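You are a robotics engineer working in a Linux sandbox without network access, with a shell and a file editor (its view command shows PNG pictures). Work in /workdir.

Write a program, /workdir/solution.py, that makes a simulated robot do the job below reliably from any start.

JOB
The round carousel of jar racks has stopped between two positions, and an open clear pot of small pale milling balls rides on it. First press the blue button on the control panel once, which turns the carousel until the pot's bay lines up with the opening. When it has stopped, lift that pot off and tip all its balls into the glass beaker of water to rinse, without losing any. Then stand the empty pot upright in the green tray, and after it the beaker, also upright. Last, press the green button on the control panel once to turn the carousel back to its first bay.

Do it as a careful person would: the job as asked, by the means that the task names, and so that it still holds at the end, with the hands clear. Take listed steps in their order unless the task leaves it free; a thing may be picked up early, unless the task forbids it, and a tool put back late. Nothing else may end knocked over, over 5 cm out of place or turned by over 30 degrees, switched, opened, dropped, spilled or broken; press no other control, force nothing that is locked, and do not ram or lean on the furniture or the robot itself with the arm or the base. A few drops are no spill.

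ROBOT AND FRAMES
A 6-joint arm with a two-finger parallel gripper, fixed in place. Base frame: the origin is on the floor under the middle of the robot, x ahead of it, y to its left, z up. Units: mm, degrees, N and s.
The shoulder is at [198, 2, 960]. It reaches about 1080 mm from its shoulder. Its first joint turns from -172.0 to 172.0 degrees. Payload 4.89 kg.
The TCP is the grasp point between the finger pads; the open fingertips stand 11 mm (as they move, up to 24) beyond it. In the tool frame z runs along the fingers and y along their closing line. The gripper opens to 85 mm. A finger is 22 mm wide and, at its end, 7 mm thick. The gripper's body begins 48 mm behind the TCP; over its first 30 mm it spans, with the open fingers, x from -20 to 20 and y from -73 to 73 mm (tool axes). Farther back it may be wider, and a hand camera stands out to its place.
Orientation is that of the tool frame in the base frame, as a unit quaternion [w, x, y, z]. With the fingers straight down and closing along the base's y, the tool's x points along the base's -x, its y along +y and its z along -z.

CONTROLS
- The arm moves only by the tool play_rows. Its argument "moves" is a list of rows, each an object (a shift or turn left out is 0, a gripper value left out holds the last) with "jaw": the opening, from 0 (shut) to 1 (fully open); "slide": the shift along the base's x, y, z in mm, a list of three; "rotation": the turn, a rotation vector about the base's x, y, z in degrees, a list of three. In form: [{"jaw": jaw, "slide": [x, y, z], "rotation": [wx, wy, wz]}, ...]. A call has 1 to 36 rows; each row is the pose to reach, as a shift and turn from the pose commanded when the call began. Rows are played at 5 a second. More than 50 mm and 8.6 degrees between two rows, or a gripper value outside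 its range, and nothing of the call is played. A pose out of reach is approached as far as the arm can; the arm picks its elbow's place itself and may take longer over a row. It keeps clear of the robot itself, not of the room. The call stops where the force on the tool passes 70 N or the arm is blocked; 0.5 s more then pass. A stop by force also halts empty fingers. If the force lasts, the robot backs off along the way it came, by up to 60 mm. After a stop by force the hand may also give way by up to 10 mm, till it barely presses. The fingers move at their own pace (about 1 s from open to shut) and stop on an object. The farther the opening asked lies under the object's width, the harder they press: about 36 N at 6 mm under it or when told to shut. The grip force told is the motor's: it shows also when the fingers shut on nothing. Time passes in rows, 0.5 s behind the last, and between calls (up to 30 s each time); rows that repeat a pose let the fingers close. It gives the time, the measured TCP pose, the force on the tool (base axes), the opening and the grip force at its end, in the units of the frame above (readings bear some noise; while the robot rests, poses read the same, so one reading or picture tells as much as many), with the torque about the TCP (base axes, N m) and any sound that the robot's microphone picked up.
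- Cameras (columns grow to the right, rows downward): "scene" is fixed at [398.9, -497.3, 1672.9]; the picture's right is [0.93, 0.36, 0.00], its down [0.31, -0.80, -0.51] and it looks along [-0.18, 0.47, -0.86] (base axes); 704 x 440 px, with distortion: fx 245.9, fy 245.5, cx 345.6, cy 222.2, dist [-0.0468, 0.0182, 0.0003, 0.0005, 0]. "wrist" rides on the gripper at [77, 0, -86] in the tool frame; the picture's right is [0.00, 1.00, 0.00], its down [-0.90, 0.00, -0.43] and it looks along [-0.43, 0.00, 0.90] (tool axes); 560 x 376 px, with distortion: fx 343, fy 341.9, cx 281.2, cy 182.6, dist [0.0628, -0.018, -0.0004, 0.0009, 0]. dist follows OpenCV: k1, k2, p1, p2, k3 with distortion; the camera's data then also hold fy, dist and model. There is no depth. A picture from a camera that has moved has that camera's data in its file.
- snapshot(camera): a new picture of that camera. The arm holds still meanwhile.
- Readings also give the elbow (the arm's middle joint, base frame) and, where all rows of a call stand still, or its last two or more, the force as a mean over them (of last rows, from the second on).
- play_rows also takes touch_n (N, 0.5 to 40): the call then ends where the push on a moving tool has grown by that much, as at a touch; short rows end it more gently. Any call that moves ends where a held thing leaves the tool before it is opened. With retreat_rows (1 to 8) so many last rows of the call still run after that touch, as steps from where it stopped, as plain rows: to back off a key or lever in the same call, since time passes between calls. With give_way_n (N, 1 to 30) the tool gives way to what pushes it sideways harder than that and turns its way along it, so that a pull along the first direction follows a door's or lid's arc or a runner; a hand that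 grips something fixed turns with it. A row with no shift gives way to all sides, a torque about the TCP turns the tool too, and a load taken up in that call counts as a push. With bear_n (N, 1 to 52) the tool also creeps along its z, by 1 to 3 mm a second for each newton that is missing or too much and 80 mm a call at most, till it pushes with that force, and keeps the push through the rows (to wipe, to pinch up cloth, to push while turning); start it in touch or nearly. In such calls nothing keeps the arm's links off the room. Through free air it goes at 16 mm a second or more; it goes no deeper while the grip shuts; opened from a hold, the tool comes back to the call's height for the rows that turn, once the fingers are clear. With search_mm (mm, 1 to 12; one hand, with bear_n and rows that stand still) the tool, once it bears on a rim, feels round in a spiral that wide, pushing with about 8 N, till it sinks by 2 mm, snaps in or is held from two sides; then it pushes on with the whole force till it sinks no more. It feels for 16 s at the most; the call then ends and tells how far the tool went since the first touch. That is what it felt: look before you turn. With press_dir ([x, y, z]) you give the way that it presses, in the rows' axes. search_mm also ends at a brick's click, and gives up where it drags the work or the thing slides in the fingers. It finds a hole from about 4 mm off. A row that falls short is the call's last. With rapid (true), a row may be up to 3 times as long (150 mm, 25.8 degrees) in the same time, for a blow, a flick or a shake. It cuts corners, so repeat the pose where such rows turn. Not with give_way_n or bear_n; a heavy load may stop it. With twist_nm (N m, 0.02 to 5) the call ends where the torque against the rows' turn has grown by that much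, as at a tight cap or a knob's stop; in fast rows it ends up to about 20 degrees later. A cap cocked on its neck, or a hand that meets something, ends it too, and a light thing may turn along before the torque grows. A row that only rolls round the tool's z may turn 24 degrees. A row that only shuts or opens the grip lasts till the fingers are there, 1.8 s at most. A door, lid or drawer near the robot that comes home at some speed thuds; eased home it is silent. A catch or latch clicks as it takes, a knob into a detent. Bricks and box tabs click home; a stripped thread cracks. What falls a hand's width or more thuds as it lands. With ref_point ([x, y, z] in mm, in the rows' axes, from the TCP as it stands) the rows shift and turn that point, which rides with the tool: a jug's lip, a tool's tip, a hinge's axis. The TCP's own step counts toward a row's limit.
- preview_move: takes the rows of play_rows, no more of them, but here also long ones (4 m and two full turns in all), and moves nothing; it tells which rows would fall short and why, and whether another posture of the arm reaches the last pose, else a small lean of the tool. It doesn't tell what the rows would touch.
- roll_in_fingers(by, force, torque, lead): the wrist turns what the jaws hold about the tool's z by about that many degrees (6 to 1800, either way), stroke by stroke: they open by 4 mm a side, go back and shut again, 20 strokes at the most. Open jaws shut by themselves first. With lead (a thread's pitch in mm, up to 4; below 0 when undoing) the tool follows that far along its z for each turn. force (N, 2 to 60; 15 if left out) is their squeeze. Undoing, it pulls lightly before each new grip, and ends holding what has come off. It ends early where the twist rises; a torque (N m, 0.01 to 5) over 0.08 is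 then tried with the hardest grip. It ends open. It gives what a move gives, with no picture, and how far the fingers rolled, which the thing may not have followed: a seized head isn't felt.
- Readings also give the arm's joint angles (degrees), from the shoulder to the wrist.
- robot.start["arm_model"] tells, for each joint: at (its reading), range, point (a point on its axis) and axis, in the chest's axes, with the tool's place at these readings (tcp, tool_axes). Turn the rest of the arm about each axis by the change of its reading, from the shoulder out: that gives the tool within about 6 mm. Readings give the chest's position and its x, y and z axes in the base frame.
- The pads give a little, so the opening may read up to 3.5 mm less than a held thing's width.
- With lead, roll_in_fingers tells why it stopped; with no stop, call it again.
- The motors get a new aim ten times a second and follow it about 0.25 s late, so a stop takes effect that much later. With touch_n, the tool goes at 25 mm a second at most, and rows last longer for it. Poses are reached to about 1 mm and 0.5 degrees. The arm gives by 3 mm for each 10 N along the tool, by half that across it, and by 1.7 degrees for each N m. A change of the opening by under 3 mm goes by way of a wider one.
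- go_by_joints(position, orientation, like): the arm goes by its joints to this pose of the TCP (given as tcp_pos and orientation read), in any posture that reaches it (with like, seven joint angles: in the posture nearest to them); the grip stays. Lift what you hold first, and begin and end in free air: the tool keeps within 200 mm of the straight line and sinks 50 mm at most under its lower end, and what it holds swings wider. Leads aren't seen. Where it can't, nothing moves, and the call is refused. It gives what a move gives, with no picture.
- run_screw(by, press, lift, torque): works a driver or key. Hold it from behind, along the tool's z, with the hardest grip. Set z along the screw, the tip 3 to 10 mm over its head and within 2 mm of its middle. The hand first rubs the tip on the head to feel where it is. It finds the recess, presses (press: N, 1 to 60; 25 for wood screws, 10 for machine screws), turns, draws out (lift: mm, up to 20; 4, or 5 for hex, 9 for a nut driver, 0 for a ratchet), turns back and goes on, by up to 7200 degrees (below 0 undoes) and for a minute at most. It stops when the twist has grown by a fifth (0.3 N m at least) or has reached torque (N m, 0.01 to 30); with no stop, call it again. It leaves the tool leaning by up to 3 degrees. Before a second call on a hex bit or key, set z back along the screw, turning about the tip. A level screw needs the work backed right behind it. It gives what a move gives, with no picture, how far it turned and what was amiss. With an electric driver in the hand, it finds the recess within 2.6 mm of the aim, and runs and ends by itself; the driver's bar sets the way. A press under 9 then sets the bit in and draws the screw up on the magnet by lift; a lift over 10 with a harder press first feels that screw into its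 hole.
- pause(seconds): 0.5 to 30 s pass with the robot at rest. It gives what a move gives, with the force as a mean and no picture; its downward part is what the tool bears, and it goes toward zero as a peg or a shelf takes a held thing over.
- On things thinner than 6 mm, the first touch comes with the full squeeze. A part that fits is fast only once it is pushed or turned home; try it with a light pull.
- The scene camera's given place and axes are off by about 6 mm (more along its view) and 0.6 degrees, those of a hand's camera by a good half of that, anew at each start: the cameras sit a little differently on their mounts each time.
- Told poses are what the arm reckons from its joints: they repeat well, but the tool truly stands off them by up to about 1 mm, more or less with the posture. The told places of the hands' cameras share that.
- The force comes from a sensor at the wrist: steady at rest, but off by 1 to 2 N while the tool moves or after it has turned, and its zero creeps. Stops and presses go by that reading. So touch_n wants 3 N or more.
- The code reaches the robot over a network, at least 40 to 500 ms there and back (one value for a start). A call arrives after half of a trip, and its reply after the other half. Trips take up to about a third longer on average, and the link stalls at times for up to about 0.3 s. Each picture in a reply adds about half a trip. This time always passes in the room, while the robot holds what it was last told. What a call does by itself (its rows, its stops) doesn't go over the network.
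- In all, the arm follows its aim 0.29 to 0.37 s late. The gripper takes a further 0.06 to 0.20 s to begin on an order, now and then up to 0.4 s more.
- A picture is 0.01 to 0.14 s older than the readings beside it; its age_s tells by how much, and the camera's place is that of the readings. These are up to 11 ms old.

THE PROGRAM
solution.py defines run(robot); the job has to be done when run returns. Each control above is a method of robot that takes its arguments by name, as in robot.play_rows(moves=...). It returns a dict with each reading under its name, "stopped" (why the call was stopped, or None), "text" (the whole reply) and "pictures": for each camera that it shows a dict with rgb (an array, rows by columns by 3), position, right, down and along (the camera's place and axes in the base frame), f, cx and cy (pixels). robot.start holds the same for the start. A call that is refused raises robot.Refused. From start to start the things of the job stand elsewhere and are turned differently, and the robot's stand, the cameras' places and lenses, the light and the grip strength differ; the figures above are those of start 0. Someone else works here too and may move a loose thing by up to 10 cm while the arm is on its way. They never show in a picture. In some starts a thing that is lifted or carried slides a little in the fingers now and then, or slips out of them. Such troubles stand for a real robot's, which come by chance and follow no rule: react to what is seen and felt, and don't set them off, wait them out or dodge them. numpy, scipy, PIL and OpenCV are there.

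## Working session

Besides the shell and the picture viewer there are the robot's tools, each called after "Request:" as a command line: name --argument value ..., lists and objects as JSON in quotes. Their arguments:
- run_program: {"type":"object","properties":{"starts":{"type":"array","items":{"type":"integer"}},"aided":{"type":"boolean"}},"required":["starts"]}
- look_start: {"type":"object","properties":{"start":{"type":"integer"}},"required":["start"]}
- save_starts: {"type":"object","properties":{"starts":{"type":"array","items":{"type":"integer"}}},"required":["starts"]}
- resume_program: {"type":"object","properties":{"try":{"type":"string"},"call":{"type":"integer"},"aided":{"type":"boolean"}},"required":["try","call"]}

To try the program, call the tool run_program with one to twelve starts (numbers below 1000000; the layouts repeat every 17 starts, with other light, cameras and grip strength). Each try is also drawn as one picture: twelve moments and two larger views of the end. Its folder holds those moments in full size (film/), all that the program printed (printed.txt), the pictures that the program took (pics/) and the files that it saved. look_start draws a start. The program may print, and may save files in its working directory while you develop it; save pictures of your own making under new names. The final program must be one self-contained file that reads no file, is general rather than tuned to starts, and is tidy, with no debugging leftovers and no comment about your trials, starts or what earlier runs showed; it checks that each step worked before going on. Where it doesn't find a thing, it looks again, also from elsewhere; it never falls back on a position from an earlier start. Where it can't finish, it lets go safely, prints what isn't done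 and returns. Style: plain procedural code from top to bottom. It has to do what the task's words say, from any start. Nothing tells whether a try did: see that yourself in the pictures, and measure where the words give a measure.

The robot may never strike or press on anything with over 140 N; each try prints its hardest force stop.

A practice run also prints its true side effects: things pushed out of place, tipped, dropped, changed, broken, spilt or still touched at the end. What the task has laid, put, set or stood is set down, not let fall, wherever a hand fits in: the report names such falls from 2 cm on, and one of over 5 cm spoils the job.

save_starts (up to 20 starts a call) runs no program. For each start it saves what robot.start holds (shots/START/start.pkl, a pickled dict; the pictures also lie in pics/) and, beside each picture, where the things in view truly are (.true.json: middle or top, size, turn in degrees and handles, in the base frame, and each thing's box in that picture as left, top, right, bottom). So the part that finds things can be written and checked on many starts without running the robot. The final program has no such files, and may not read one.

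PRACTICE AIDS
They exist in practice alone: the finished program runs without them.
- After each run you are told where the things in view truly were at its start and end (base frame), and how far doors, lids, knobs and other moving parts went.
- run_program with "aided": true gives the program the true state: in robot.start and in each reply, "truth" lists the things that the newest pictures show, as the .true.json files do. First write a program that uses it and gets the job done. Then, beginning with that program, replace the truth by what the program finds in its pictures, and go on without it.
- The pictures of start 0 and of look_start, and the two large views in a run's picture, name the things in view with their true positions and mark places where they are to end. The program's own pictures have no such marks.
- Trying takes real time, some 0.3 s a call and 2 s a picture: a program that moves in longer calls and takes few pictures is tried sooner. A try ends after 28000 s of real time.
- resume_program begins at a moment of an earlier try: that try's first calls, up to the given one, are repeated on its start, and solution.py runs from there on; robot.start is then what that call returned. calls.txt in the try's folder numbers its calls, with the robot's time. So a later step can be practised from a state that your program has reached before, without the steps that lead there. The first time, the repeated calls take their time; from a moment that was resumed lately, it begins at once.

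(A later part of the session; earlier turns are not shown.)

```bash
cd /workdir; ls; ls dev; cat dev/mk.sh; wc -l dev/p_*.py
```

```text
dev
m0.png
m1.png
m2.png
pics
runs
shots
solution.py
start0
tab.py
v.png
a_job.py
base.py
cam.py
data.py
e1.py
e2.py
ed.py
grip.py
kin.py
mk.sh
mont.py
mount.pkl
old
p_head.py
p_job.py
p_motion.py
p_see.py
p_see_old.py
rep.sh
summ.py
t1.py
t10.py
t11.py
t12.py
t13.py
t14.py
t15.py
t16.py
t2.py
t3.py
t4.py
t5.py
t6.py
t7.py
t8.py
t9.py
t_plan.py
t_plan2.py
t_see.py
z_dbg.py
z_stale.py
cd /workdir/dev; if [ "$1" = final ]; then cat p_head.py p_motion.py p_see.py p_job.py > ../solution.py; else cat p_head.py p_motion.py p_see.py p_job.py z_dbg.py > ../solution.py; fi
python -c "import ast;ast.parse(open('../solution.py').read())"
   51 dev/p_head.py
  402 dev/p_job.py
  204 dev/p_motion.py
  294 dev/p_see.py
  307 dev/p_see_old.py
 1258 total
```

```bash
cd /workdir; cat dev/p_head.py dev/p_motion.py
```

```text
"""Fetch the pot of milling balls from the carousel, tip it into the beaker, and stand both in the tray.

Everything is found with the hand camera. Lengths are in mm and angles in degrees, in the base frame.
"""
import cv2
import numpy as np
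from scipy.optimize import least_squares
from scipy.spatial.transform import Rotation

BENCH_Z, CAROUSEL_Z = 850.0, 883.0
TRAY_LENGTH, TRAY_WIDTH, TRAY_HEIGHT, TRAY_FLOOR = 210.0, 140.0, 28.0, 4.0
BUTTON_SPACING, BUTTON_SIZE = 55.0, 22.0

# Size; height of the TCP and slant of the hand that holds it; distance from the tray's middle when put away.
POT = {"radius": 24.0, "height": 60.0, "grip_height": 32.0, "pitch": 45.0, "in_tray": 52.0}
BEAKER = {"radius": 35.0, "height": 95.0, "grip_height": 71.0, "pitch": 90.0, "in_tray": 44.0}
LABWARE = {"pot": POT, "beaker": BEAKER}

# The fixed parts of the cell, measured from the blue button. Boxes have a low and a high corner.
BENCH_FRONT, BENCH_BACK, CAROUSEL_FRONT = -375.0, 50.0, 110.0
BAY = np.array([200.0, 250.0, 0.0])
CELL_BOXES = np.array([
    [[BENCH_FRONT, -2000, -900], [2000, 2000, -168]],  # bench
    [[CAROUSEL_FRONT, 105, -200], [900, 640, -135]],   # carousel plate
    [[BENCH_BACK, -2000, -200], [2000, 105, 1500]],    # wall on the panel's side of the opening
    [[BENCH_BACK, 640, -200], [2000, 2000, 1500]],     # wall on the other side
    [[0, -230, -45], [70, 40, 155]],                   # control panel
    [[-50, -230, -35], [0, -85, 115]],                 # its switches and emergency stop
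    [[-235, -550, -200], [50, -285, 0]],               # mixer
    [[-105, -195, -200], [-15, -85, -120]],            # crucibles
    [[-90, 515, -200], [10, 665, -110]],               # transfer rack
    [[-150, 750, -200], [50, 950, 60]],                # ethanol bottle
])

# The robot: its stand in the base frame; the camera and the hand (spheres: x, y, z, radius) in the tool frame.
STAND_BOX = [[-100, -130, 0], [200, 130, 1060]]
CAMERA_PLACE = np.array([77.0, 0.0, -86.0])
HAND_SPHERES = np.array([
    [0, 0, -70, 24], [0, 50, -62, 24], [0, -50, -62, 24], [0, 0, -110, 42],
    [0, 0, -155, 42], [0, 0, -200, 45], [0, 0, -250, 52], [82, 0, -104, 30],
], float)
FULL_OPENING, MOST_ROWS = 85.0, 36

HEADINGS = range(-15, 271, 15)
CLEAR_Z = BENCH_Z + BEAKER["height"] + 65  # the hand passes over all labware at this height
CARRY_HEIGHT, CARRY_CLEARANCE = 66.0, 38.0  # a load rides this far over the ground and over what stands near
PRESS_PITCH = 30.0
POUR_TILT = 122.0
ATTEMPTS = 5


# ---------------------------------------------------------------- motion
# A pose is [x, y, z, heading, pitch]: the fingers point along the heading, pitched down
# from level, and close horizontally, with the hand camera above or ahead of them.

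def tool_axes(heading, pitch):
    a, b = np.radians([heading, pitch])
    z = np.array([np.cos(b) * np.cos(a), np.cos(b) * np.sin(a), -np.sin(b)])
    x = np.array([np.sin(b) * np.cos(a), np.sin(b) * np.sin(a), np.cos(b)])
    return np.column_stack([x, np.cross(z, x), z])


def level(heading):
    return np.array([np.cos(np.radians(heading)), np.sin(np.radians(heading)), 0.0])


def pose(point, heading, pitch):
    return np.array([*point, heading, pitch], float)


def raised(target, z):
    return np.array([target[0], target[1], z, target[3], target[4]])


def backed(target, distance):
    return pose(target[:3] - distance * tool_axes(*target[3:])[:, 2], *target[3:])


def tool_now(job):
    w, x, y, z = job["reading"]["orientation"]
    return np.array(job["reading"]["tcp_pos"], float), Rotation.from_quat([x, y, z, w]).as_matrix()


def pose_now(job):
    """The measured pose, its angles unwrapped to lie near those last asked for."""
    point, axes = tool_now(job)
    heading = np.degrees(np.arctan2(axes[0, 1], -axes[1, 1]))
    heading += 360 * round((job["heading"] - heading) / 360)
    pitch = np.degrees(np.arctan2(-axes[2, 2], axes[2, 0]))
    return pose(point, heading, pitch)


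def sample_path(poses, step_mm, step_deg, ease=True):
    """Poses along the polyline, at most a step apart, starting and ending gently."""
    poses = np.array(poses, float)
    legs = np.diff(poses, axis=0)
    cost = np.maximum(np.linalg.norm(legs[:, :3], axis=1) / step_mm, np.linalg.norm(legs[:, 3:], axis=1) / step_deg)
    along = np.concatenate([[0], np.cumsum(cost + 1e-6)])
    count = int(np.ceil(along[-1])) + (2 if ease else 0)
    rank = np.arange(count)
    pace = np.minimum(np.minimum(rank + 1, count - rank) / 3, 1) if ease else np.ones(count)
    marks = np.cumsum(pace) / pace.sum() * along[-1]
    return np.column_stack([np.interp(marks, along, poses[:, k]) for k in range(5)])


def rows_to(job, poses):
    """Rows from the present pose. Their rotation vectors run on smoothly past half a turn."""
    point, axes = tool_now(job)
    rows, last = [], np.zeros(3)
    for target in poses:
        turn = Rotation.from_matrix(tool_axes(*target[3:]) @ axes.T).as_rotvec(degrees=True)
        last = turn * (1 - 360 / np.linalg.norm(turn)) if turn @ last < -90 ** 2 else turn
        rows.append({"slide": (target[:3] - point).tolist(), "rotation": last.tolist()})
    return rows


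def in_reach(job, poses):
    """Whether the robot's own preview finds the whole way in reach and clear of its body."""
    path = sample_path([pose_now(job), *poses], 50, 15, ease=False)
    path = path[::-1][::int(np.ceil(len(path) / MOST_ROWS))][::-1]
    return "would fall short" not in job["robot"].preview_move(moves=rows_to(job, path))["text"]


def move(job, poses, speed=200.0, turn=36.0, **options):
    """Go through the poses (mm/s, degrees/s). True if the arm got there and nothing slipped out."""
    path = sample_path([pose_now(job), *poses], speed / 5, turn / 5, ease="touch_n" not in options)
    for part in np.split(path, range(MOST_ROWS, len(path), MOST_ROWS)):
        job["reading"] = job["robot"].play_rows(moves=rows_to(job, part), **options)
        job["heading"] = part[len(part) // 2, 3]
        if has_slipped_out(job) or job["reading"]["stopped"] or np.abs(pose_now(job) - part[-1]).max() > 8:
            return False
    return True


def has_slipped_out(job):
    """Whether the fingers have closed past what they held. It is then to be sought below them."""
    name = job["held"]
    if name is None or job["reading"]["grip_width"] > 2 * LABWARE[name]["radius"] - 6:
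        return False
    job["held"], job[name] = None, standing_at(job, job["reading"]["tcp_pos"])
    return True


def set_jaw(job, width):
    job["reading"] = job["robot"].play_rows(moves=[{"jaw": min(width / FULL_OPENING, 1.0)}] * 2)
    return job["reading"]["grip_width"]


def wait(job, seconds):
    job["reading"] = job["robot"].pause(seconds=seconds)


# ---------------------------------------------------------------- choosing a clear way

def arm_frames(job, joints):
    """TCP, tool axes, and a point and direction of each joint's axis, in the base frame."""
    model = job["robot"].start["arm_model"]
    turn, shift = np.eye(3), np.array(job["robot"].start["chest position"], float)
    points, axes = [], []
    for point, axis, angle, zero in zip(np.array(model["point"]), np.array(model["axis"]), joints, model["at"]):
        points.append(turn @ point + shift)
        axes.append(turn @ axis)
        step = cv2.Rodrigues(axis * np.radians(angle - zero))[0]
        shift = shift + turn @ (point - step @ point)
        turn = turn @ step
    return turn @ model["tcp"] + shift, turn @ np.array(model["tool_axes"]).T, np.array(points), np.array(axes)


def solve_joints(job, target, joints):
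    """Joint angles near the given ones that reach the pose, or None."""
    goal = tool_axes(*target[3:])
    for _ in range(25):
        tcp, tool, points, axes = arm_frames(job, joints)
        error = np.concatenate([target[:3] - tcp, 200 * cv2.Rodrigues(goal @ tool.T)[0].ravel()])
        if np.linalg.norm(error) < 1:
            return joints
        jacobian = np.vstack([np.cross(axes, tcp - points).T, 200 * axes.T])
        step = np.degrees(jacobian.T @ np.linalg.solve(jacobian @ jacobian.T + 25 * np.eye(6), error))
        joints = joints + step * min(1, 15 / np.abs(step).max())
    return None


def arm_spheres(job, joints):
    tcp, tool, points, _ = arm_frames(job, joints)
    hand = np.column_stack([tcp + HAND_SPHERES[:, :3] @ tool.T, HAND_SPHERES[:, 3]])
    elbow, wrist_1, wrist_2 = points[3:6]
    links = [[*wrist_2, 58], [*wrist_1, 60], *([*(wrist_1 + (elbow - wrist_1) * s), 50] for s in (0.25, 0.5, 1))]
    return np.vstack([hand, links])


def obstacles(job):
    boxes = [*(CELL_BOXES + job["blue"]), STAND_BOX]
    for name, thing in LABWARE.items():
        if job[name] is not None and job["held"] != name:
            half = np.array([thing["radius"], thing["radius"], 0])
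            boxes.append([job[name] - half, job[name] + half + [0, 0, thing["height"]]])
    return np.array(boxes, float)


def outside(boxes, points):
    """How far the points lie outside each box, axis by axis."""
    return np.maximum(np.maximum(boxes[:, 0] - points, points - boxes[:, 1]), 0)


def way_cost(job, poses):
    """Grows as the arm nears an obstacle, a joint limit or a straight elbow or wrist; inf if it cannot go."""
    joints = np.array(job["reading"]["joint angles"], float)
    limits = np.array(job["robot"].start["arm_model"]["range"], float)
    moving = limits[:, 1] > limits[:, 0]
    boxes, gaps, margin, travel = obstacles(job), np.inf, np.inf, 0.0
    for target in sample_path([pose_now(job), *poses], 40, 12, ease=False):
        reached = solve_joints(job, target, joints)
        if reached is None:
            return np.inf
        travel += np.abs(reached - joints).max()
        joints = reached
        margin = min(margin, (joints - limits[:, 0])[moving].min(), (limits[:, 1] - joints)[moving].min(),
                     joints[3] - 15, joints[5] - 5, 168 - joints[5])
        spheres = arm_spheres(job, joints)
        gaps = np.minimum(gaps, np.linalg.norm(outside(boxes, spheres[:, None, :3]), axis=2) - spheres[:, 3:])
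    if margin < 1 or gaps.min() < -8:
        return np.inf
    return (np.maximum(50 - gaps, 0) ** 2).sum() / 10 + 2 * max(18 - margin, 0) ** 2 + 0.3 * travel


def carried(job, target):
    """The pose at the height for carrying a load there: low, so that it would not fall far."""
    boxes = obstacles(job)
    boxes = boxes[boxes[:, 1, 2] < CLEAR_Z - 50]
    gaps = np.linalg.norm(outside(boxes, target[:3])[:, :2], axis=1)
    over_things = boxes[:, 1, 2] + CARRY_CLEARANCE - 1.5 * np.maximum(gaps - 50, 0)
    return raised(target, max(standing_at(job, target)[2] + CARRY_HEIGHT, over_things.max()) - job["hold"][2])


def low_route(job, target):
    now = pose_now(job)
    return [*(carried(job, step) for step in [now, *sample_path([now, target], 25, 25, ease=False)]), target]


def approach(job, ways, speed=160.0, low=False):
    """Of the ways (poses, penalty), take the clearest as far as its first pose. Returns it, or None."""
    now = pose_now(job)
    lifted = raised(now, max(now[2], CLEAR_Z))
    open_space = pose(job["blue"] + [-220, 150, 80], 30, min(now[4], 90))
    direct = [low_route(job, poses[0]) if low else [lifted, poses[0]] for poses, _ in ways]
    roundabout = [[lifted, open_space, poses[0]] for poses, _ in ways]
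    for routes in (direct, roundabout):
        costs = [way_cost(job, route + poses[1:]) + penalty for route, (poses, penalty) in zip(routes, ways)]
        for index in np.argsort(costs):
            route, way = routes[index], ways[index][0]
            if np.isfinite(costs[index]) and in_reach(job, route + way[1:]):
                return way if move(job, route, speed) else None
    return None
```

```bash
cd /workdir; cat dev/p_see.py
```

```text
# ---------------------------------------------------------------- pictures

def project(picture, points):
    offset = np.asarray(points, float) - picture["position"]
    depth = np.maximum(offset @ picture["along"], 1.0)
    x, y = offset @ picture["right"] / depth, offset @ picture["down"] / depth
    k1, k2, p1, p2, k3 = picture["dist"]
    r2 = np.minimum(x * x + y * y, 2.0)
    radial = 1 + r2 * (k1 + r2 * (k2 + r2 * k3))
    u = x * radial + 2 * p1 * x * y + p2 * (r2 + 2 * x * x)
    v = y * radial + 2 * p2 * x * y + p1 * (r2 + 2 * y * y)
    return np.stack([picture["f"] * u + picture["cx"], picture["fy"] * v + picture["cy"]], axis=-1)


def rays(picture, pixels):
    lens = np.array([[picture["f"], 0, picture["cx"]], [0, picture["fy"], picture["cy"]], [0, 0, 1]])
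    flat = cv2.undistortPoints(np.array(pixels, float).reshape(-1, 1, 2), lens, np.array(picture["dist"], float))
    directions = flat[:, 0] @ np.array([picture["right"], picture["down"]]) + picture["along"]
    return directions / np.linalg.norm(directions, axis=1, keepdims=True)


def on_plane(picture, directions, z):
    return picture["position"] + directions * (z - picture["position"][2]) / directions[:, 2:]


def sample(image, pixels):
    """The image at these pixels; zero outside it."""
    grid = pixels.reshape(-1, pixels.shape[-2], 2).astype(np.float32)
    values = cv2.remap(image, grid[..., 0], grid[..., 1], cv2.INTER_LINEAR, borderMode=cv2.BORDER_CONSTANT)
    return values.reshape(pixels.shape[:-1])


def circle(count):
    angles = np.arange(count) * 2 * np.pi / count
    return np.column_stack([np.cos(angles), np.sin(angles), np.zeros(count)])


def cover(picture, mask, points):
    """Clear the mask where the convex hull of the points shows in the picture."""
    cv2.fillConvexPoly(mask, cv2.convexHull(np.round(project(picture, points)).astype(np.int32)), 0)


def from_held(picture, thing, points):
    """Points given from the TCP in the held thing's axes (forward, left, up), in the base frame."""
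    return picture["tcp"] + points @ (tool_axes(0, thing["pitch"]) @ picture["axes"].T)


def held_outline(picture, thing, heights, margin):
    """Points round the held thing, at these heights above its foot."""
    ring = picture["hold"] + circle(24) * (thing["radius"] + margin)
    return from_held(picture, thing, np.vstack([ring + [0, 0, height] for height in heights]))


def free_mask(picture, opening, held):
    """The pixels that the fingers, and what they hold, leave free."""
    free = np.ones(picture["shade"].shape, np.float32)
    pad, tip = opening / 2 - 1, 25 - 13 * (opening / FULL_OPENING) ** 2
    finger = [(pad, tip), (pad + 10, tip), (pad + 17, tip - 13), (pad + 17, tip - 50), (pad, tip - 50)]
    link = [(pad + 1, tip - 42), (pad + 20, tip - 36), (73, -62), (min(pad, 12), -62)]
    for half_width, outline in ((12, finger), (20, link)):
        for side in (-1, 1):
            corners = np.array([[x, side * y, z] for x in (-half_width, half_width) for y, z in outline])
            cover(picture, free, picture["tcp"] + corners @ picture["axes"].T)
    if held:
        cover(picture, free, held_outline(picture, LABWARE[held], (-8, LABWARE[held]["height"] + 1), 2))
    free[[0, -1]] = free[:, [0, -1]] = 0
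    return cv2.erode(free, np.ones((5, 5)))


def plane_grid(low, high, z, step):
    xs, ys = np.meshgrid(np.arange(low[0], high[0], step), np.arange(low[1], high[1], step))
    return np.stack([xs, ys, np.full_like(xs, z)], axis=-1)


def plane_view(picture, grid, step):
    """The log brightness over a level grid of points, and where that grid is in sight."""
    distance = np.linalg.norm(grid - picture["position"], axis=-1).min()
    shade = cv2.GaussianBlur(picture["shade"], (0, 0), max(0.35 * step * picture["f"] / distance, 0.3))
    pixels = project(picture, grid)
    seen = (sample(picture["free"], pixels) > 0.99).astype(np.float32)
    return sample(shade, pixels), cv2.erode(seen, np.ones((5, 5)))


def ring_votes(picture, grid, step, radius, dark_line):
    """For each grid point: how much of a level ring round it shows, and how much of it is in sight.

    The ring is a thin dark line or else a plain edge. What shows as well beside it counts against it."""
    shade, seen = plane_view(picture, grid, step)
    shade = cv2.GaussianBlur(shade, (0, 0), 1.0)
    orders = ((2, 0), (1, 1), (0, 2)) if dark_line else ((1, 0), (0, 1))
    slopes = [cv2.Sobel(shade, cv2.CV_32F, *order) / (4 if dark_line else 8) for order in orders]
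    votes, sight = np.zeros_like(shade), np.zeros_like(shade)
    directions = circle(48)
    for c, s, _ in directions:
        if dark_line:
            across = c * c * slopes[0] + 2 * c * s * slopes[1] + s * s * slopes[2]
            lengthwise, full = slopes[0] + slopes[2] - across, 0.02
        else:
            across = np.abs(c * slopes[0] + s * slopes[1])
            lengthwise, full = c * slopes[1] - s * slopes[0], 0.012
        vote = np.clip((across - 2 * np.abs(lengthwise)) / full, 0, 1).astype(np.float32) * seen
        shifts = [np.array([[1, 0, -c * r / step], [0, 1, -s * r / step]]) for r in radius + np.array([0, -0.7, 0.7, 7])]
        inner, outer, beside = (cv2.warpAffine(vote, shift, shade.shape[::-1]) for shift in shifts[1:])
        votes += np.maximum(inner, outer) - 0.6 * beside
        sight += cv2.warpAffine(seen, shifts[0], shade.shape[::-1])
    return votes / len(directions), sight / len(directions)


def peak(grid, score):
    index = np.unravel_index(np.argmax(score), score.shape)
    return grid[index], float(score[index])


def find_mount_error(picture):
    """How far the camera sits from its told place (tool frame), by the open pads' outlines; and how sure."""
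    tip = 11.0
    edges = [([-11, 0, tip - 30], [-11, 0, tip - 5], [-0.6, -0.4, 0]),
             ([-7, 0, tip], [8, 0, tip], [0, -0.5, 0.3]),
             ([11, 0.7, tip], [11, 2, tip], [0.3, 0, 0.7])]
    points, outward = [], []
    for side in (-1, 1):
        for (first, last, normal), count in zip(edges, (14, 12, 4)):
            points.append((np.linspace(first, last, count) + [0, FULL_OPENING / 2, 0]) * [1, side, 1])
            outward.append(np.tile(np.multiply(normal, [1, side, 1]), (count, 1)))
    points, outward = picture["tcp"] + np.vstack(points) @ picture["axes"].T, np.vstack(outward) @ picture["axes"].T
    error = np.zeros(3)
    for step, reach, blur in ((1.0, 13, 1.5), (0.2, 7, 0.7)):
        shade = cv2.GaussianBlur(picture["shade"], (0, 0), blur)
        ticks = step * np.arange(-reach, reach + 1)
        trials = error + np.stack(np.meshgrid(ticks, ticks, ticks), axis=-1).reshape(-1, 3)
        shifted = points - (trials @ picture["axes"].T)[:, None]
        outer, inner = (sample(shade, project(picture, shifted + sign * blur * outward)) for sign in (1, -1))
        error, score = peak(trials, np.where(inner > 0, np.clip(outer - inner, -0.2, 1.0), 0).mean(axis=1))
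    return error, score


# ---------------------------------------------------------------- finding things

def colour_mask(picture, hue_low, hue_high, saturation):
    hsv = cv2.cvtColor(cv2.GaussianBlur(picture["rgb"], (0, 0), 0.8), cv2.COLOR_RGB2HSV)
    return cv2.inRange(hsv, (hue_low // 2, int(255 * saturation), 28), (hue_high // 2, 255, 255))


def round_blobs(picture, mask):
    """Direction and angular diameter of each compact blob that lies wholly in the picture."""
    blobs = []
    for outline in cv2.findContours(mask, cv2.RETR_EXTERNAL, cv2.CHAIN_APPROX_NONE)[0]:
        left, top, width, height = cv2.boundingRect(outline)
        moments = cv2.moments(outline)
        whole = min(left, top) > 0 and left + width < mask.shape[1] and top + height < mask.shape[0]
        if whole and moments["m00"] > max(25, 0.55 * width * height) and 0.5 < width / height < 2:
            ray = rays(picture, [moments["m10"] / moments["m00"], moments["m01"] / moments["m00"]])[0]
            diameter = 2 * np.sqrt(moments["m00"] / np.pi * (ray @ picture["along"]) ** 3) / picture["f"]
            blobs.append((ray, diameter))
    return blobs


def find_buttons(picture):
    """The blue and the green button: two like discs, level with each other, green on the right."""
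    best, lowest = None, 1.0
    for blue_ray, blue_size in round_blobs(picture, colour_mask(picture, 200, 245, 0.42)):
        for green_ray, green_size in round_blobs(picture, colour_mask(picture, 105, 165, 0.38)):
            if min(blue_ray[0], green_ray[0]) < 0.1:
                continue
            blue, green = blue_ray / blue_ray[0], green_ray / green_ray[0]
            depth = BUTTON_SPACING / max(blue[1] - green[1], 1e-3)
            sizes = depth * np.array([blue_size * np.linalg.norm(blue), green_size * np.linalg.norm(green)])
            pair = picture["position"] + depth * np.array([blue, green])
            misfit = max(np.abs(sizes - BUTTON_SIZE).max() / 6, abs(pair[0, 2] - pair[1, 2]) / 7)
            if misfit < lowest and depth < 900 and pair[0, 2] > BENCH_Z + 80:
                best, lowest = pair, misfit
    return best


def find_beaker(picture, low, high, foot_z, least_score):
    """The beaker's foot and the heading of its spout, from the dark line of its rim."""
    step, rim_z = 1.25, foot_z + BEAKER["height"]
    grid = plane_grid(np.subtract(low[:2], 45), np.add(high[:2], 45), rim_z, step)
    votes, sight = ring_votes(picture, grid, step, BEAKER["radius"] - 1, dark_line=True)
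    centre, score = peak(grid, votes / np.maximum(sight, 0.6))
    if score < least_score:
        return None
    directions, radii = circle(90), BEAKER["radius"] + np.arange(-9, 9, 0.25)
    pixels = project(picture, centre + directions[:, None] * radii[:, None])
    profiles = cv2.GaussianBlur(sample(picture["shade"], pixels), (0, 0), 2.5, sigmaY=0.5)
    darkness = np.minimum(profiles[:, :-24], profiles[:, 24:]) - profiles[:, 12:-12]
    usable = (sample(picture["free"], pixels).min(axis=1) > 0.99) & (darkness.max(axis=1) > 0.04)
    if usable.sum() < 25:
        return None
    bulge, directions = radii[12:-12][darkness.argmax(axis=1)][usable] - (BEAKER["radius"] - 1), directions[usable]
    fits = []
    for spout in range(0, 360, 10):
        off = np.degrees(np.arccos(np.clip(directions @ level(spout), -1, 1)))
        rest, weight = bulge - 4.2 * np.maximum(1 - off / 26, 0), np.ones(len(bulge))
        terms = np.column_stack([directions[:, :2], np.full(len(bulge), 0.2)])
        for _ in range(4):
            fit = np.linalg.solve(terms.T * weight @ terms + 0.3 * np.eye(3), terms.T * weight @ rest)
            misfit = rest - terms @ fit
            weight = 1 / (1 + misfit ** 2)
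        fits.append((np.log1p(misfit ** 2).sum(), spout, *fit))
    _, spout, dx, dy, _ = min(fits)
    return np.array([centre[0] + dx, centre[1] + dy, foot_z]), spout


def find_pot(picture, low, high, foot_z):
    """The likeliest place for the foot of the upright pot, from the edges of its rim and base; and how sure."""
    step, votes, sight = 1.0, 0, 0
    for height, radius, share in ((POT["height"], POT["radius"] - 0.3, 0.6), (0.5, POT["radius"] - 0.7, 0.4)):
        grid = plane_grid(np.subtract(low[:2], 30), np.add(high[:2], 30), foot_z + height, step)
        ring = ring_votes(picture, grid, step, radius, dark_line=False)
        votes, sight = votes + share * ring[0], sight + share * ring[1]
    centre, score = peak(grid, cv2.GaussianBlur(votes / np.maximum(sight, 0.8), (0, 0), 0.8))
    return np.array([centre[0], centre[1], foot_z]), score


def find_hold(picture, before):
    """Where the held pot's foot is from the TCP. Its rim shows best against the dark fingers."""
    shade = cv2.GaussianBlur(picture["shade"], (0, 0), 0.8)
    slides = np.meshgrid(np.arange(-10, 10, 0.5), [-0.6, 0, 0.6], np.arange(-34, 6, 0.5))
    trials = np.stack(slides, axis=-1).reshape(-1, 3) - [0, 0, POT["grip_height"]]

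    def edge(height, inner_radius, outer_radius):
        rings = (trials[:, None] + circle(72) * radius + [0, 0, height] for radius in (inner_radius, outer_radius))
        inner, outer = (sample(shade, project(picture, from_held(picture, POT, ring))) for ring in rings)
        return np.where(np.minimum(inner, outer) > 2.4, inner - outer, 0), outer

    rim, behind = edge(POT["height"], POT["radius"] - 0.6, POT["radius"] + 0.3)
    base, _ = edge(1, POT["radius"] - 1.3, POT["radius"] + 0.3)
    darkness = np.clip((np.median(shade) - behind) / 0.6, 0, 1)
    votes = 2 * darkness * np.clip(rim / 0.3, -1, 1) + sum(np.minimum(np.abs(step) / 0.04, 1) for step in (rim, base))
    return peak(trials, votes.mean(axis=1) - 0.1 * np.minimum(np.linalg.norm(trials - before, axis=1) / 8, 1))[0]


def count_balls(picture):
    """The number of small round blobs on the floor of the held pot."""
    elsewhere = np.ones(picture["shade"].shape, np.float32)
    cover(picture, elsewhere, held_outline(picture, POT, (0, 4), -3))
    shade = cv2.GaussianBlur(picture["shade"], (0, 0), 3.5)
    xx, xy, yy = (cv2.Sobel(shade, cv2.CV_32F, *order) / 4 for order in ((2, 0), (1, 1), (0, 2)))
    roundness = 3.5 ** 2 * (np.abs(xx + yy) - np.hypot(xx - yy, 2 * xy))
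    peaks = (roundness == cv2.dilate(roundness, np.ones((9, 9)))) & (elsewhere == 0)
    return int((roundness[peaks] > 0.12).sum())


def changed_share(before, after):
    """The share of two pictures, taken from one pose, that differs."""
    difference = cv2.GaussianBlur(after["shade"] - before["shade"], (0, 0), 4)
    return float((np.abs(difference - np.median(difference)) > 0.25).mean())


def tray_distance(points, tray, length, width):
    """Signed distance of level points from the tray's rounded outline."""
    offset, corner = points[..., :2] - tray[:2], 14.0
    along, across = level(tray[2])[:2], level(tray[2] + 90)[:2]
    a, b = np.abs(offset @ along) - length / 2 + corner, np.abs(offset @ across) - width / 2 + corner
    return np.hypot(np.maximum(a, 0), np.maximum(b, 0)) + np.minimum(np.maximum(a, b), 0) - corner


def find_tray(picture, low, high, guess=None):
    """The green tray's middle and heading as [x, y, heading], if enough of it shows to tell."""
    green = colour_mask(picture, 135, 185, 0.2)
    green = cv2.morphologyEx(green, cv2.MORPH_OPEN, np.ones((3, 3))) / np.float32(255)
    step, rim_z = 4.0, BENCH_Z + TRAY_HEIGHT
    grid = plane_grid(np.subtract(low[:2], 130), np.add(high[:2], 130), rim_z, step)
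    pixels = project(picture, grid)
    evidence = (2 * sample(green, pixels) - 1) * sample(picture["free"], pixels)
    patch = plane_grid([-132, -132], [133, 133], 0, step)
    matches = []
    for heading in range(0, 180, 4):
        shape = (tray_distance(patch, [0, 0, heading], TRAY_LENGTH, TRAY_WIDTH) < 0).astype(np.float32)
        scores = cv2.filter2D(evidence, -1, shape / shape.sum(), borderType=cv2.BORDER_CONSTANT)
        if guess is not None:
            turned = abs((heading - guess[2] + 90) % 180 - 90)
            scores -= 1e-4 * np.linalg.norm(grid[..., :2] - guess[:2], axis=-1) + 2e-4 * turned
        centre, score = peak(grid, scores)
        matches.append((score, centre[0], centre[1], heading))
    score, *rough = max(matches)
    if score < (0.2 if guess is None else 0.03):
        return None

    rows, columns = np.nonzero((green - cv2.erode(green, np.ones((3, 3)))) * cv2.erode(picture["free"], np.ones((5, 5))))
    if len(rows) < 60:
        return None
    directions = rays(picture, np.column_stack([columns, rows])[::2])
    on_rim, on_bench = on_plane(picture, directions, rim_z), on_plane(picture, directions, BENCH_Z)

    def outline_misfit(tray):
        return np.minimum(tray_distance(on_rim, tray, TRAY_LENGTH, TRAY_WIDTH),
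                          tray_distance(on_bench, tray, TRAY_LENGTH - 10, TRAY_WIDTH - 10))

    return least_squares(lambda tray: np.append(outline_misfit(tray), 0.1 * (tray - rough)), rough,
                         loss="cauchy", f_scale=2.0).x
```

```bash
cd /workdir; cat dev/p_job.py
```

```text
# ---------------------------------------------------------------- looking for things

def look(job):
    """A picture from the hand camera, its place corrected by where the open fingers show in it."""
    picture = dict(job["robot"].snapshot(camera="wrist")["pictures"]["wrist"])
    picture["tcp"], picture["axes"] = tool_now(job)
    picture["shade"] = np.log(picture["rgb"].astype(np.float32).mean(axis=2) + 12)
    opening = job["reading"]["grip_width"]
    if opening > FULL_OPENING - 2 and job["mount_score"] < 0.75:
        error, score = find_mount_error(picture)
        if score > job["mount_score"]:
            job["mount_error"], job["mount_score"] = error, score
    picture["position"] = picture["position"] + picture["axes"] @ job["mount_error"]
    if job["held"] == "pot":
        job["hold"] = find_hold(picture, job["hold"])
    picture["hold"] = job["hold"]
    picture["free"] = free_mask(picture, opening, job["held"])
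    return picture


def on_carousel(job, point):
    return point[0] > job["blue"][0] + CAROUSEL_FRONT


def in_tray(job, point, margin=0.0):
    return job["tray"] is not None and tray_distance(np.array(point), job["tray"], TRAY_LENGTH, TRAY_WIDTH) < -margin


def standing_at(job, point):
    """The point on the carousel, tray or bench below this one."""
    z = CAROUSEL_Z if on_carousel(job, point) else BENCH_Z + TRAY_FLOOR * in_tray(job, point)
    return np.array([point[0], point[1], z])


def spot_pot(job, picture, low, high):
    """The pot may stand on the bench or the carousel, so each is tried as far as it reaches."""
    best, highest = None, 0.43
    for z in {standing_at(job, point)[2] for point in (low, (low + high) / 2, high)}:
        foot, score = find_pot(picture, low, high, z)
        if score > highest and abs(standing_at(job, foot)[2] - z) <= TRAY_FLOOR:
            best, highest = standing_at(job, foot), score
    return best


def spot(job, name, picture, around, reach=130.0):
    """Note where the picture shows the thing within reach of a point. True if it does show it."""
    low, high = around[:2] - reach, around[:2] + reach
    if name != "pot":
        low[0], high[0] = np.clip([low[0], high[0]], *(job["blue"][0] + np.array([BENCH_FRONT, BENCH_BACK])))
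    foot_z = standing_at(job, around)[2]
    if name == "tray":
        found = find_tray(picture, low, high, job["tray"] if reach < 200 else None)
    elif name == "beaker":
        found, job["spout"] = find_beaker(picture, low, high, foot_z, 0.58 if reach < 200 else 0.7) or (None, job["spout"])
    else:
        found = spot_pot(job, picture, low, high)
    if found is not None:
        job[name] = found
    return found is not None


def still_there(job, name, tolerance):
    """Look again at the thing. True if it shows, and no farther than this from where it was."""
    before = job[name]
    if not spot(job, name, look(job), before):
        return False
    turned = abs((job[name][2] - before[2] + 90) % 180 - 90) if name == "tray" else 0
    return np.linalg.norm(job[name][:2] - before[:2]) < tolerance and turned < 6


def view_pose(point, heading, pitch, height):
    """The pose, so high above the point, that shows it in the upper part of the picture."""
    camera = tool_axes(heading, pitch) @ CAMERA_PLACE
    back = (height + camera[2]) / np.tan(np.radians(pitch + 12)) + camera @ level(heading)
    return pose(point - back * level(heading) + [0, 0, height], heading, pitch)


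def heading_penalty(job, point, heading):
    """The hand goes straight in between the racks and dividers of the carousel."""
    return 30.0 * abs(heading) if on_carousel(job, point) else 0.0


def places_to_look(job, name):
    """Point, height and reach of each view: round where the thing should be, then along the whole bench."""
    places = []
    if job[name] is not None or name == "pot":
        middle = job["blue"] + BAY if job[name] is None else job[name]
        places += [(middle + [dx, dy, 0], height, 130.0) for dx, dy, height in (
            (0, 0, 215), (0, 0, 300), (0, 80, 215), (0, -80, 215), (-80, 0, 215), (80, 0, 215))]
    if name != "pot":
        places += [(job["blue"] + [-120, dy, 0], 400, 350.0) for dy in (380, 100, 650, -100)]
        places += [(job["blue"] + [dx, dy, 0], 260, 350.0) for dy in range(-100, 800, 200) for dx in (-40, -250)]
    return places


def locate(job, name):
    """Look from one place after another until the thing shows."""
    pitch = LABWARE[job["held"]]["pitch"] if job["held"] else POT["pitch"] if name == "pot" else 60.0
    for point, height, reach in places_to_look(job, name):
        point, held = standing_at(job, point), job["held"]
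        ways = [([view_pose(point, heading, pitch, height)],
                 heading_penalty(job, point, heading) + (reach > 200) * abs(heading)) for heading in HEADINGS]
        if approach(job, ways) is not None and spot(job, name, look(job), point, reach):
            return True
        if job["held"] != held:
            break
    return False


def survey(job):
    """Turn the hand toward the cell, sweep the camera until both buttons show, and find the tray and the beaker."""
    set_jaw(job, FULL_OPENING)
    move(job, [pose([380, -380, 1280], 90, 80)])
    for x, y, heading, pitch in ((330, -400, 0, 45), (380, -450, 0, 55), (380, -200, 0, 40), (330, -500, -15, 35),
                                 (400, 0, 30, 40), (380, 250, 60, 40)):
        move(job, [pose([x, y, 1280], heading, pitch)])
        picture = look(job)
        buttons = find_buttons(picture)
        if buttons is not None:
            job["blue"], job["green"] = buttons
            middle = job["blue"] + [-170, 150, 0]
            return all(spot(job, name, picture, middle, 400.0) or locate(job, name) for name in ("tray", "beaker"))
    return False


# ---------------------------------------------------------------- the buttons

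def see_buttons(job):
    """Take a picture and note where it shows the buttons. Returns it, or None if they do not show."""
    picture = look(job)
    buttons = find_buttons(picture)
    if buttons is None or np.linalg.norm(buttons[0] - job["blue"]) > 40:
        return None
    job["blue"], job["green"] = buttons
    return picture


def pose_before_button(job, name, distance):
    """Placed so that the upper corner of the shut fingertips points at the button's middle."""
    return pose(job[name] + [-distance, 0, 2.5], 0, PRESS_PITCH)


def carousel_turned(job, before):
    """Watch the carousel until it stands still. True if it then stands otherwise than before."""
    picture = look(job)
    for second in range(30):
        wait(job, 1.0)
        earlier, picture = picture, look(job)
        if changed_share(earlier, picture) < 0.002:
            if changed_share(before, picture) > 0.012:
                return True
            if second >= 3:
                break
    return False


def press_button(job, name):
    """Press the button and see the carousel turn. A push is repeated only if nothing came of it."""
    set_jaw(job, 0)
    for attempt in range(ATTEMPTS):
        watch = pose(job["blue"] + [-180 - 20 * attempt, 0, 80], 0, PRESS_PITCH)
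        if approach(job, [([watch], 0)], 200) is None:
            continue
        before = see_buttons(job)
        if before is None or not move(job, [pose_before_button(job, name, 90)]):
            continue
        see_buttons(job)
        move(job, [pose_before_button(job, name, 42)], speed=100)
        move(job, [pose_before_button(job, name, 14)], speed=10, touch_n=10 + 2 * attempt)
        clicked = "click" in job["reading"]["text"]
        move(job, [pose_before_button(job, name, 60), watch])
        turned = carousel_turned(job, before)
        if turned or clicked:
            return turned
    return False


# ---------------------------------------------------------------- picking up and setting down

def grip_pose(name, foot, heading):
    return pose(foot + [0, 0, LABWARE[name]["grip_height"]], heading, LABWARE[name]["pitch"])


def withdraw(job):
    """Draw the open fingers back from what stands between them, and rise to look at it."""
    now = pose_now(job)
    move(job, [backed(now, 60), raised(backed(now, 60), now[2] + 140)], speed=120)


def close_in(job, name, heading):
    """Bring the open fingers round the thing, looking again at each stage at which it is in view."""
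    return (still_there(job, name, 25)
            and move(job, [backed(grip_pose(name, job[name], heading), 55)], speed=120)
            and still_there(job, name, 8)
            and move(job, [backed(grip_pose(name, job[name], heading), 50), grip_pose(name, job[name], heading)],
                     speed=25, touch_n=6)
            and (name == "beaker" or still_there(job, name, 8)))


def pick_up(job, name):
    """Grasp the thing where it stands and lift it clear. The beaker's spout stays between the fingers."""
    diameter = 2 * LABWARE[name]["radius"]
    for attempt in range(ATTEMPTS):
        set_jaw(job, FULL_OPENING)
        if not locate(job, name):
            return False
        foot = job[name]
        headings = HEADINGS if name == "pot" else [(job["spout"] + 30) % 180 - 30 + turn for turn in (0, 180)]
        way = approach(job, [([backed(grip_pose(name, foot, heading), 125), grip_pose(name, foot, heading)],
                              heading_penalty(job, foot, heading)) for heading in headings])
        if way is None:
            continue
        if close_in(job, name, way[0][3]) and abs(set_jaw(job, diameter - 12) - diameter) < 4:
            job["held"], job["hold"] = name, np.array([0, 0, -LABWARE[name]["grip_height"]])
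            now = pose([*job["reading"]["tcp_pos"]], *way[0][3:])
            if move(job, [raised(now, now[2] + 25)], speed=60):
                leave_stand(job)
        if job["held"]:
            return True
        set_jaw(job, FULL_OPENING)
        withdraw(job)
    return False


def leave_stand(job):
    """Lift what is held to the carrying height, bring it out of the carousel's opening, and see how it is held."""
    now = pose_now(job)
    depth = (now[0] - job["blue"][0] + 20) / level(now[3])[0] if on_carousel(job, now) else 0
    move(job, low_route(job, carried(job, pose(now[:3] - depth * level(now[3]), *now[3:]))), speed=120)
    if job["held"] == "pot":
        look(job)


def set_down(job, foot, heading):
    """Lower what is held until it is felt to stand at this place, then let it go."""
    name = job["held"]
    standing = grip_pose(name, foot, heading)
    if not move(job, low_route(job, raised(standing, foot[2] + 35 - job["hold"][2])), speed=100):
        return False
    move(job, [raised(standing, standing[2] - 10)], speed=10, touch_n=4.5)
    if job["held"] is None or not job["reading"]["stopped"]:
        return False
    job["held"], job[name] = None, foot
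    set_jaw(job, 2 * LABWARE[name]["radius"] + 20)
    withdraw(job)
    return True


# ---------------------------------------------------------------- tipping the pot

def pour_pose(job, foot, headings, tilt):
    """The pot tilted forward, its lip over the beaker's mouth and its wall clear of the rim.

    Before any ball can roll out, the hand swings round the beaker from the first heading to the second."""
    heading = np.interp(tilt, [0, 60], headings)
    cos, sin = np.cos(np.radians(tilt)), np.sin(np.radians(tilt))
    front, top = job["hold"][0] + POT["radius"], job["hold"][2] + POT["height"]
    lip_ahead, lip_above = front * cos + top * sin, top * cos - front * sin
    over_rim = 11 + (24 * cos + min(POT["height"] * cos, 30 * cos / sin) if tilt < 90 else 15 * cos)
    point = foot - (8 + lip_ahead) * level(heading) + [0, 0, BEAKER["height"] + over_rim - lip_above]
    return pose(point, heading, POT["pitch"] + tilt)


def pour_way(job, foot, headings):
    upright = raised(pose(foot - 100 * level(headings[0]), headings[0], POT["pitch"]), CLEAR_Z)
    return [upright, *(pour_pose(job, foot, headings, tilt) for tilt in (35, 60, 90, POUR_TILT))]


def pot_is_empty(job):
    """What lies behind the clear pot may look like a ball, so it is also viewed against other ground."""
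    now = pose_now(job)
    for side in (90, -90, 180):
        if count_balls(look(job)) == 0:
            return True
        approach(job, [([pose(now[:3] + 40 * level(now[3] + side), *now[3:])], 0)])
    return count_balls(look(job)) == 0


def tip_pot(job):
    """Tilt the pot over the beaker in stages, checking on the beaker before each. True once it is empty."""
    ways = [(pour_way(job, job["beaker"], (heading, heading + swing)), abs(swing))
            for heading in HEADINGS for swing in (0, -45, 45)]
    way = approach(job, ways, 140, low=True)
    if way is None:
        return False
    foot, headings = job["beaker"], (way[0][3], way[-1][3])
    for tolerance, tilts, turn in ((20, (10, 35), 36), (10, (45, 55, 65, 75), 30), (7, (80, 85, 90, 100, POUR_TILT), 12)):
        tipped = still_there(job, "beaker", tolerance)
        if tipped:
            foot = job["beaker"]
            tipped = move(job, [pour_pose(job, foot, headings, tilt) for tilt in tilts], speed=80, turn=turn)
        if not tipped:
            break
    if tipped:
        wait(job, 0.7)
    tilts = np.arange(pose_now(job)[4] - POT["pitch"] - 12, 12, -15)
    if len(tilts):
        move(job, [*(pour_pose(job, foot, headings, tilt) for tilt in tilts), way[0]], speed=140)
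    return tipped and (job["held"] is None or pot_is_empty(job))


def rinse_balls(job):
    for attempt in range(ATTEMPTS):
        if not (job["held"] or pick_up(job, "pot")):
            return False
        if (attempt == 0 or locate(job, "beaker")) and job["held"] and tip_pot(job):
            return True
    return False


# ---------------------------------------------------------------- the tray

def place_in_tray(job, name, side):
    """The foot of the thing, toward the end of the tray that lies in this direction."""
    along = level(job["tray"][2])
    return standing_at(job, job["tray"] + LABWARE[name]["in_tray"] * np.sign(side @ along) * along)


def put_in_tray(job, name):
    """Set what is held down in one end of the tray, after a last look at the tray.

    The pot goes in either end, lengthwise to keep the fingers off the wall. The beaker goes in the
    other end, crosswise to keep the tray's corners in view."""
    along = level(job["tray"][2])
    if name == "pot":
        sides, best_heading = [along, -along], job["tray"][2]
    else:
        sides, best_heading = [-along * np.sign((job["pot"] - job["tray"]) @ along)], job["tray"][2] + 90
    ways = []
    for side in sides:
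        for heading in HEADINGS:
            lowest = grip_pose(name, place_in_tray(job, name, side), heading)
            viewing = pose(job["tray"] - POT["in_tray"] * level(heading), *lowest[3:]) if name == "pot" else lowest
            ways.append(([carried(job, viewing), carried(job, lowest), lowest],
                         100 * abs(np.sin(np.radians(heading - best_heading)))))
    way = approach(job, ways, 130, low=True)
    if way is None:
        return False
    side = way[-1][:3] - job["tray"]
    return still_there(job, "tray", 15) and set_down(job, place_in_tray(job, name, side), way[-1][3])


def stands_in_tray(job, name):
    picture = look(job)
    spot(job, "tray", picture, job["tray"])
    seen = spot(job, name, picture, job[name], 60) or locate(job, name)
    return seen and in_tray(job, job[name], LABWARE[name]["radius"] - 4)


def stand_in_tray(job, name):
    for attempt in range(ATTEMPTS):
        if not (job["held"] or pick_up(job, name)):
            return False
        if attempt and not (locate(job, "tray") and (name == "pot" or locate(job, "pot"))):
            continue
        if job["held"] and put_in_tray(job, name) and stands_in_tray(job, name):
            return True
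    return False


# ---------------------------------------------------------------- the job

def let_go(job):
    """Stand whatever is still held back where it came from, and raise the hand."""
    name = job["held"]
    if name:
        foot = job[name]
        ways = [([raised(grip_pose(name, foot, heading), CLEAR_Z), grip_pose(name, foot, heading)],
                 heading_penalty(job, foot, heading)) for heading in HEADINGS]
        way = approach(job, ways, 120)
        if job["held"] and not (way and set_down(job, foot, way[0][3])) and job["held"]:
            move(job, [raised(pose_now(job), BENCH_Z + LABWARE[name]["grip_height"] - 10)], speed=20, touch_n=4.5)
            job["held"] = None
            set_jaw(job, FULL_OPENING)
            withdraw(job)
    now = pose_now(job)
    move(job, [raised(now, max(now[2], CLEAR_Z))], speed=80)


def run(robot):
    job = {"robot": robot, "reading": robot.start, "heading": 180.0, "held": None, "hold": np.zeros(3),
           "mount_error": np.zeros(3), "mount_score": 0.0,
           "blue": None, "green": None, "tray": None, "pot": None, "beaker": None, "spout": 0}
    steps = [
        ("finding the panel, the tray and the beaker", survey, ()),
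        ("turning the carousel with the blue button", press_button, ("blue",)),
        ("tipping the balls into the beaker", rinse_balls, ()),
        ("standing the pot in the tray", stand_in_tray, ("pot",)),
        ("standing the beaker in the tray", stand_in_tray, ("beaker",)),
        ("turning the carousel back with the green button", press_button, ("green",)),
    ]
    for index, (_, step, arguments) in enumerate(steps):
        try:
            done = step(job, *arguments)
        except robot.Refused as refusal:
            print("The robot refused a call:", refusal)
            done = False
        if not done:
            print("Not done: " + "; ".join(text for text, _, _ in steps[index:]) + ".")
            let_go(job)
            return
    print("Done.")
```

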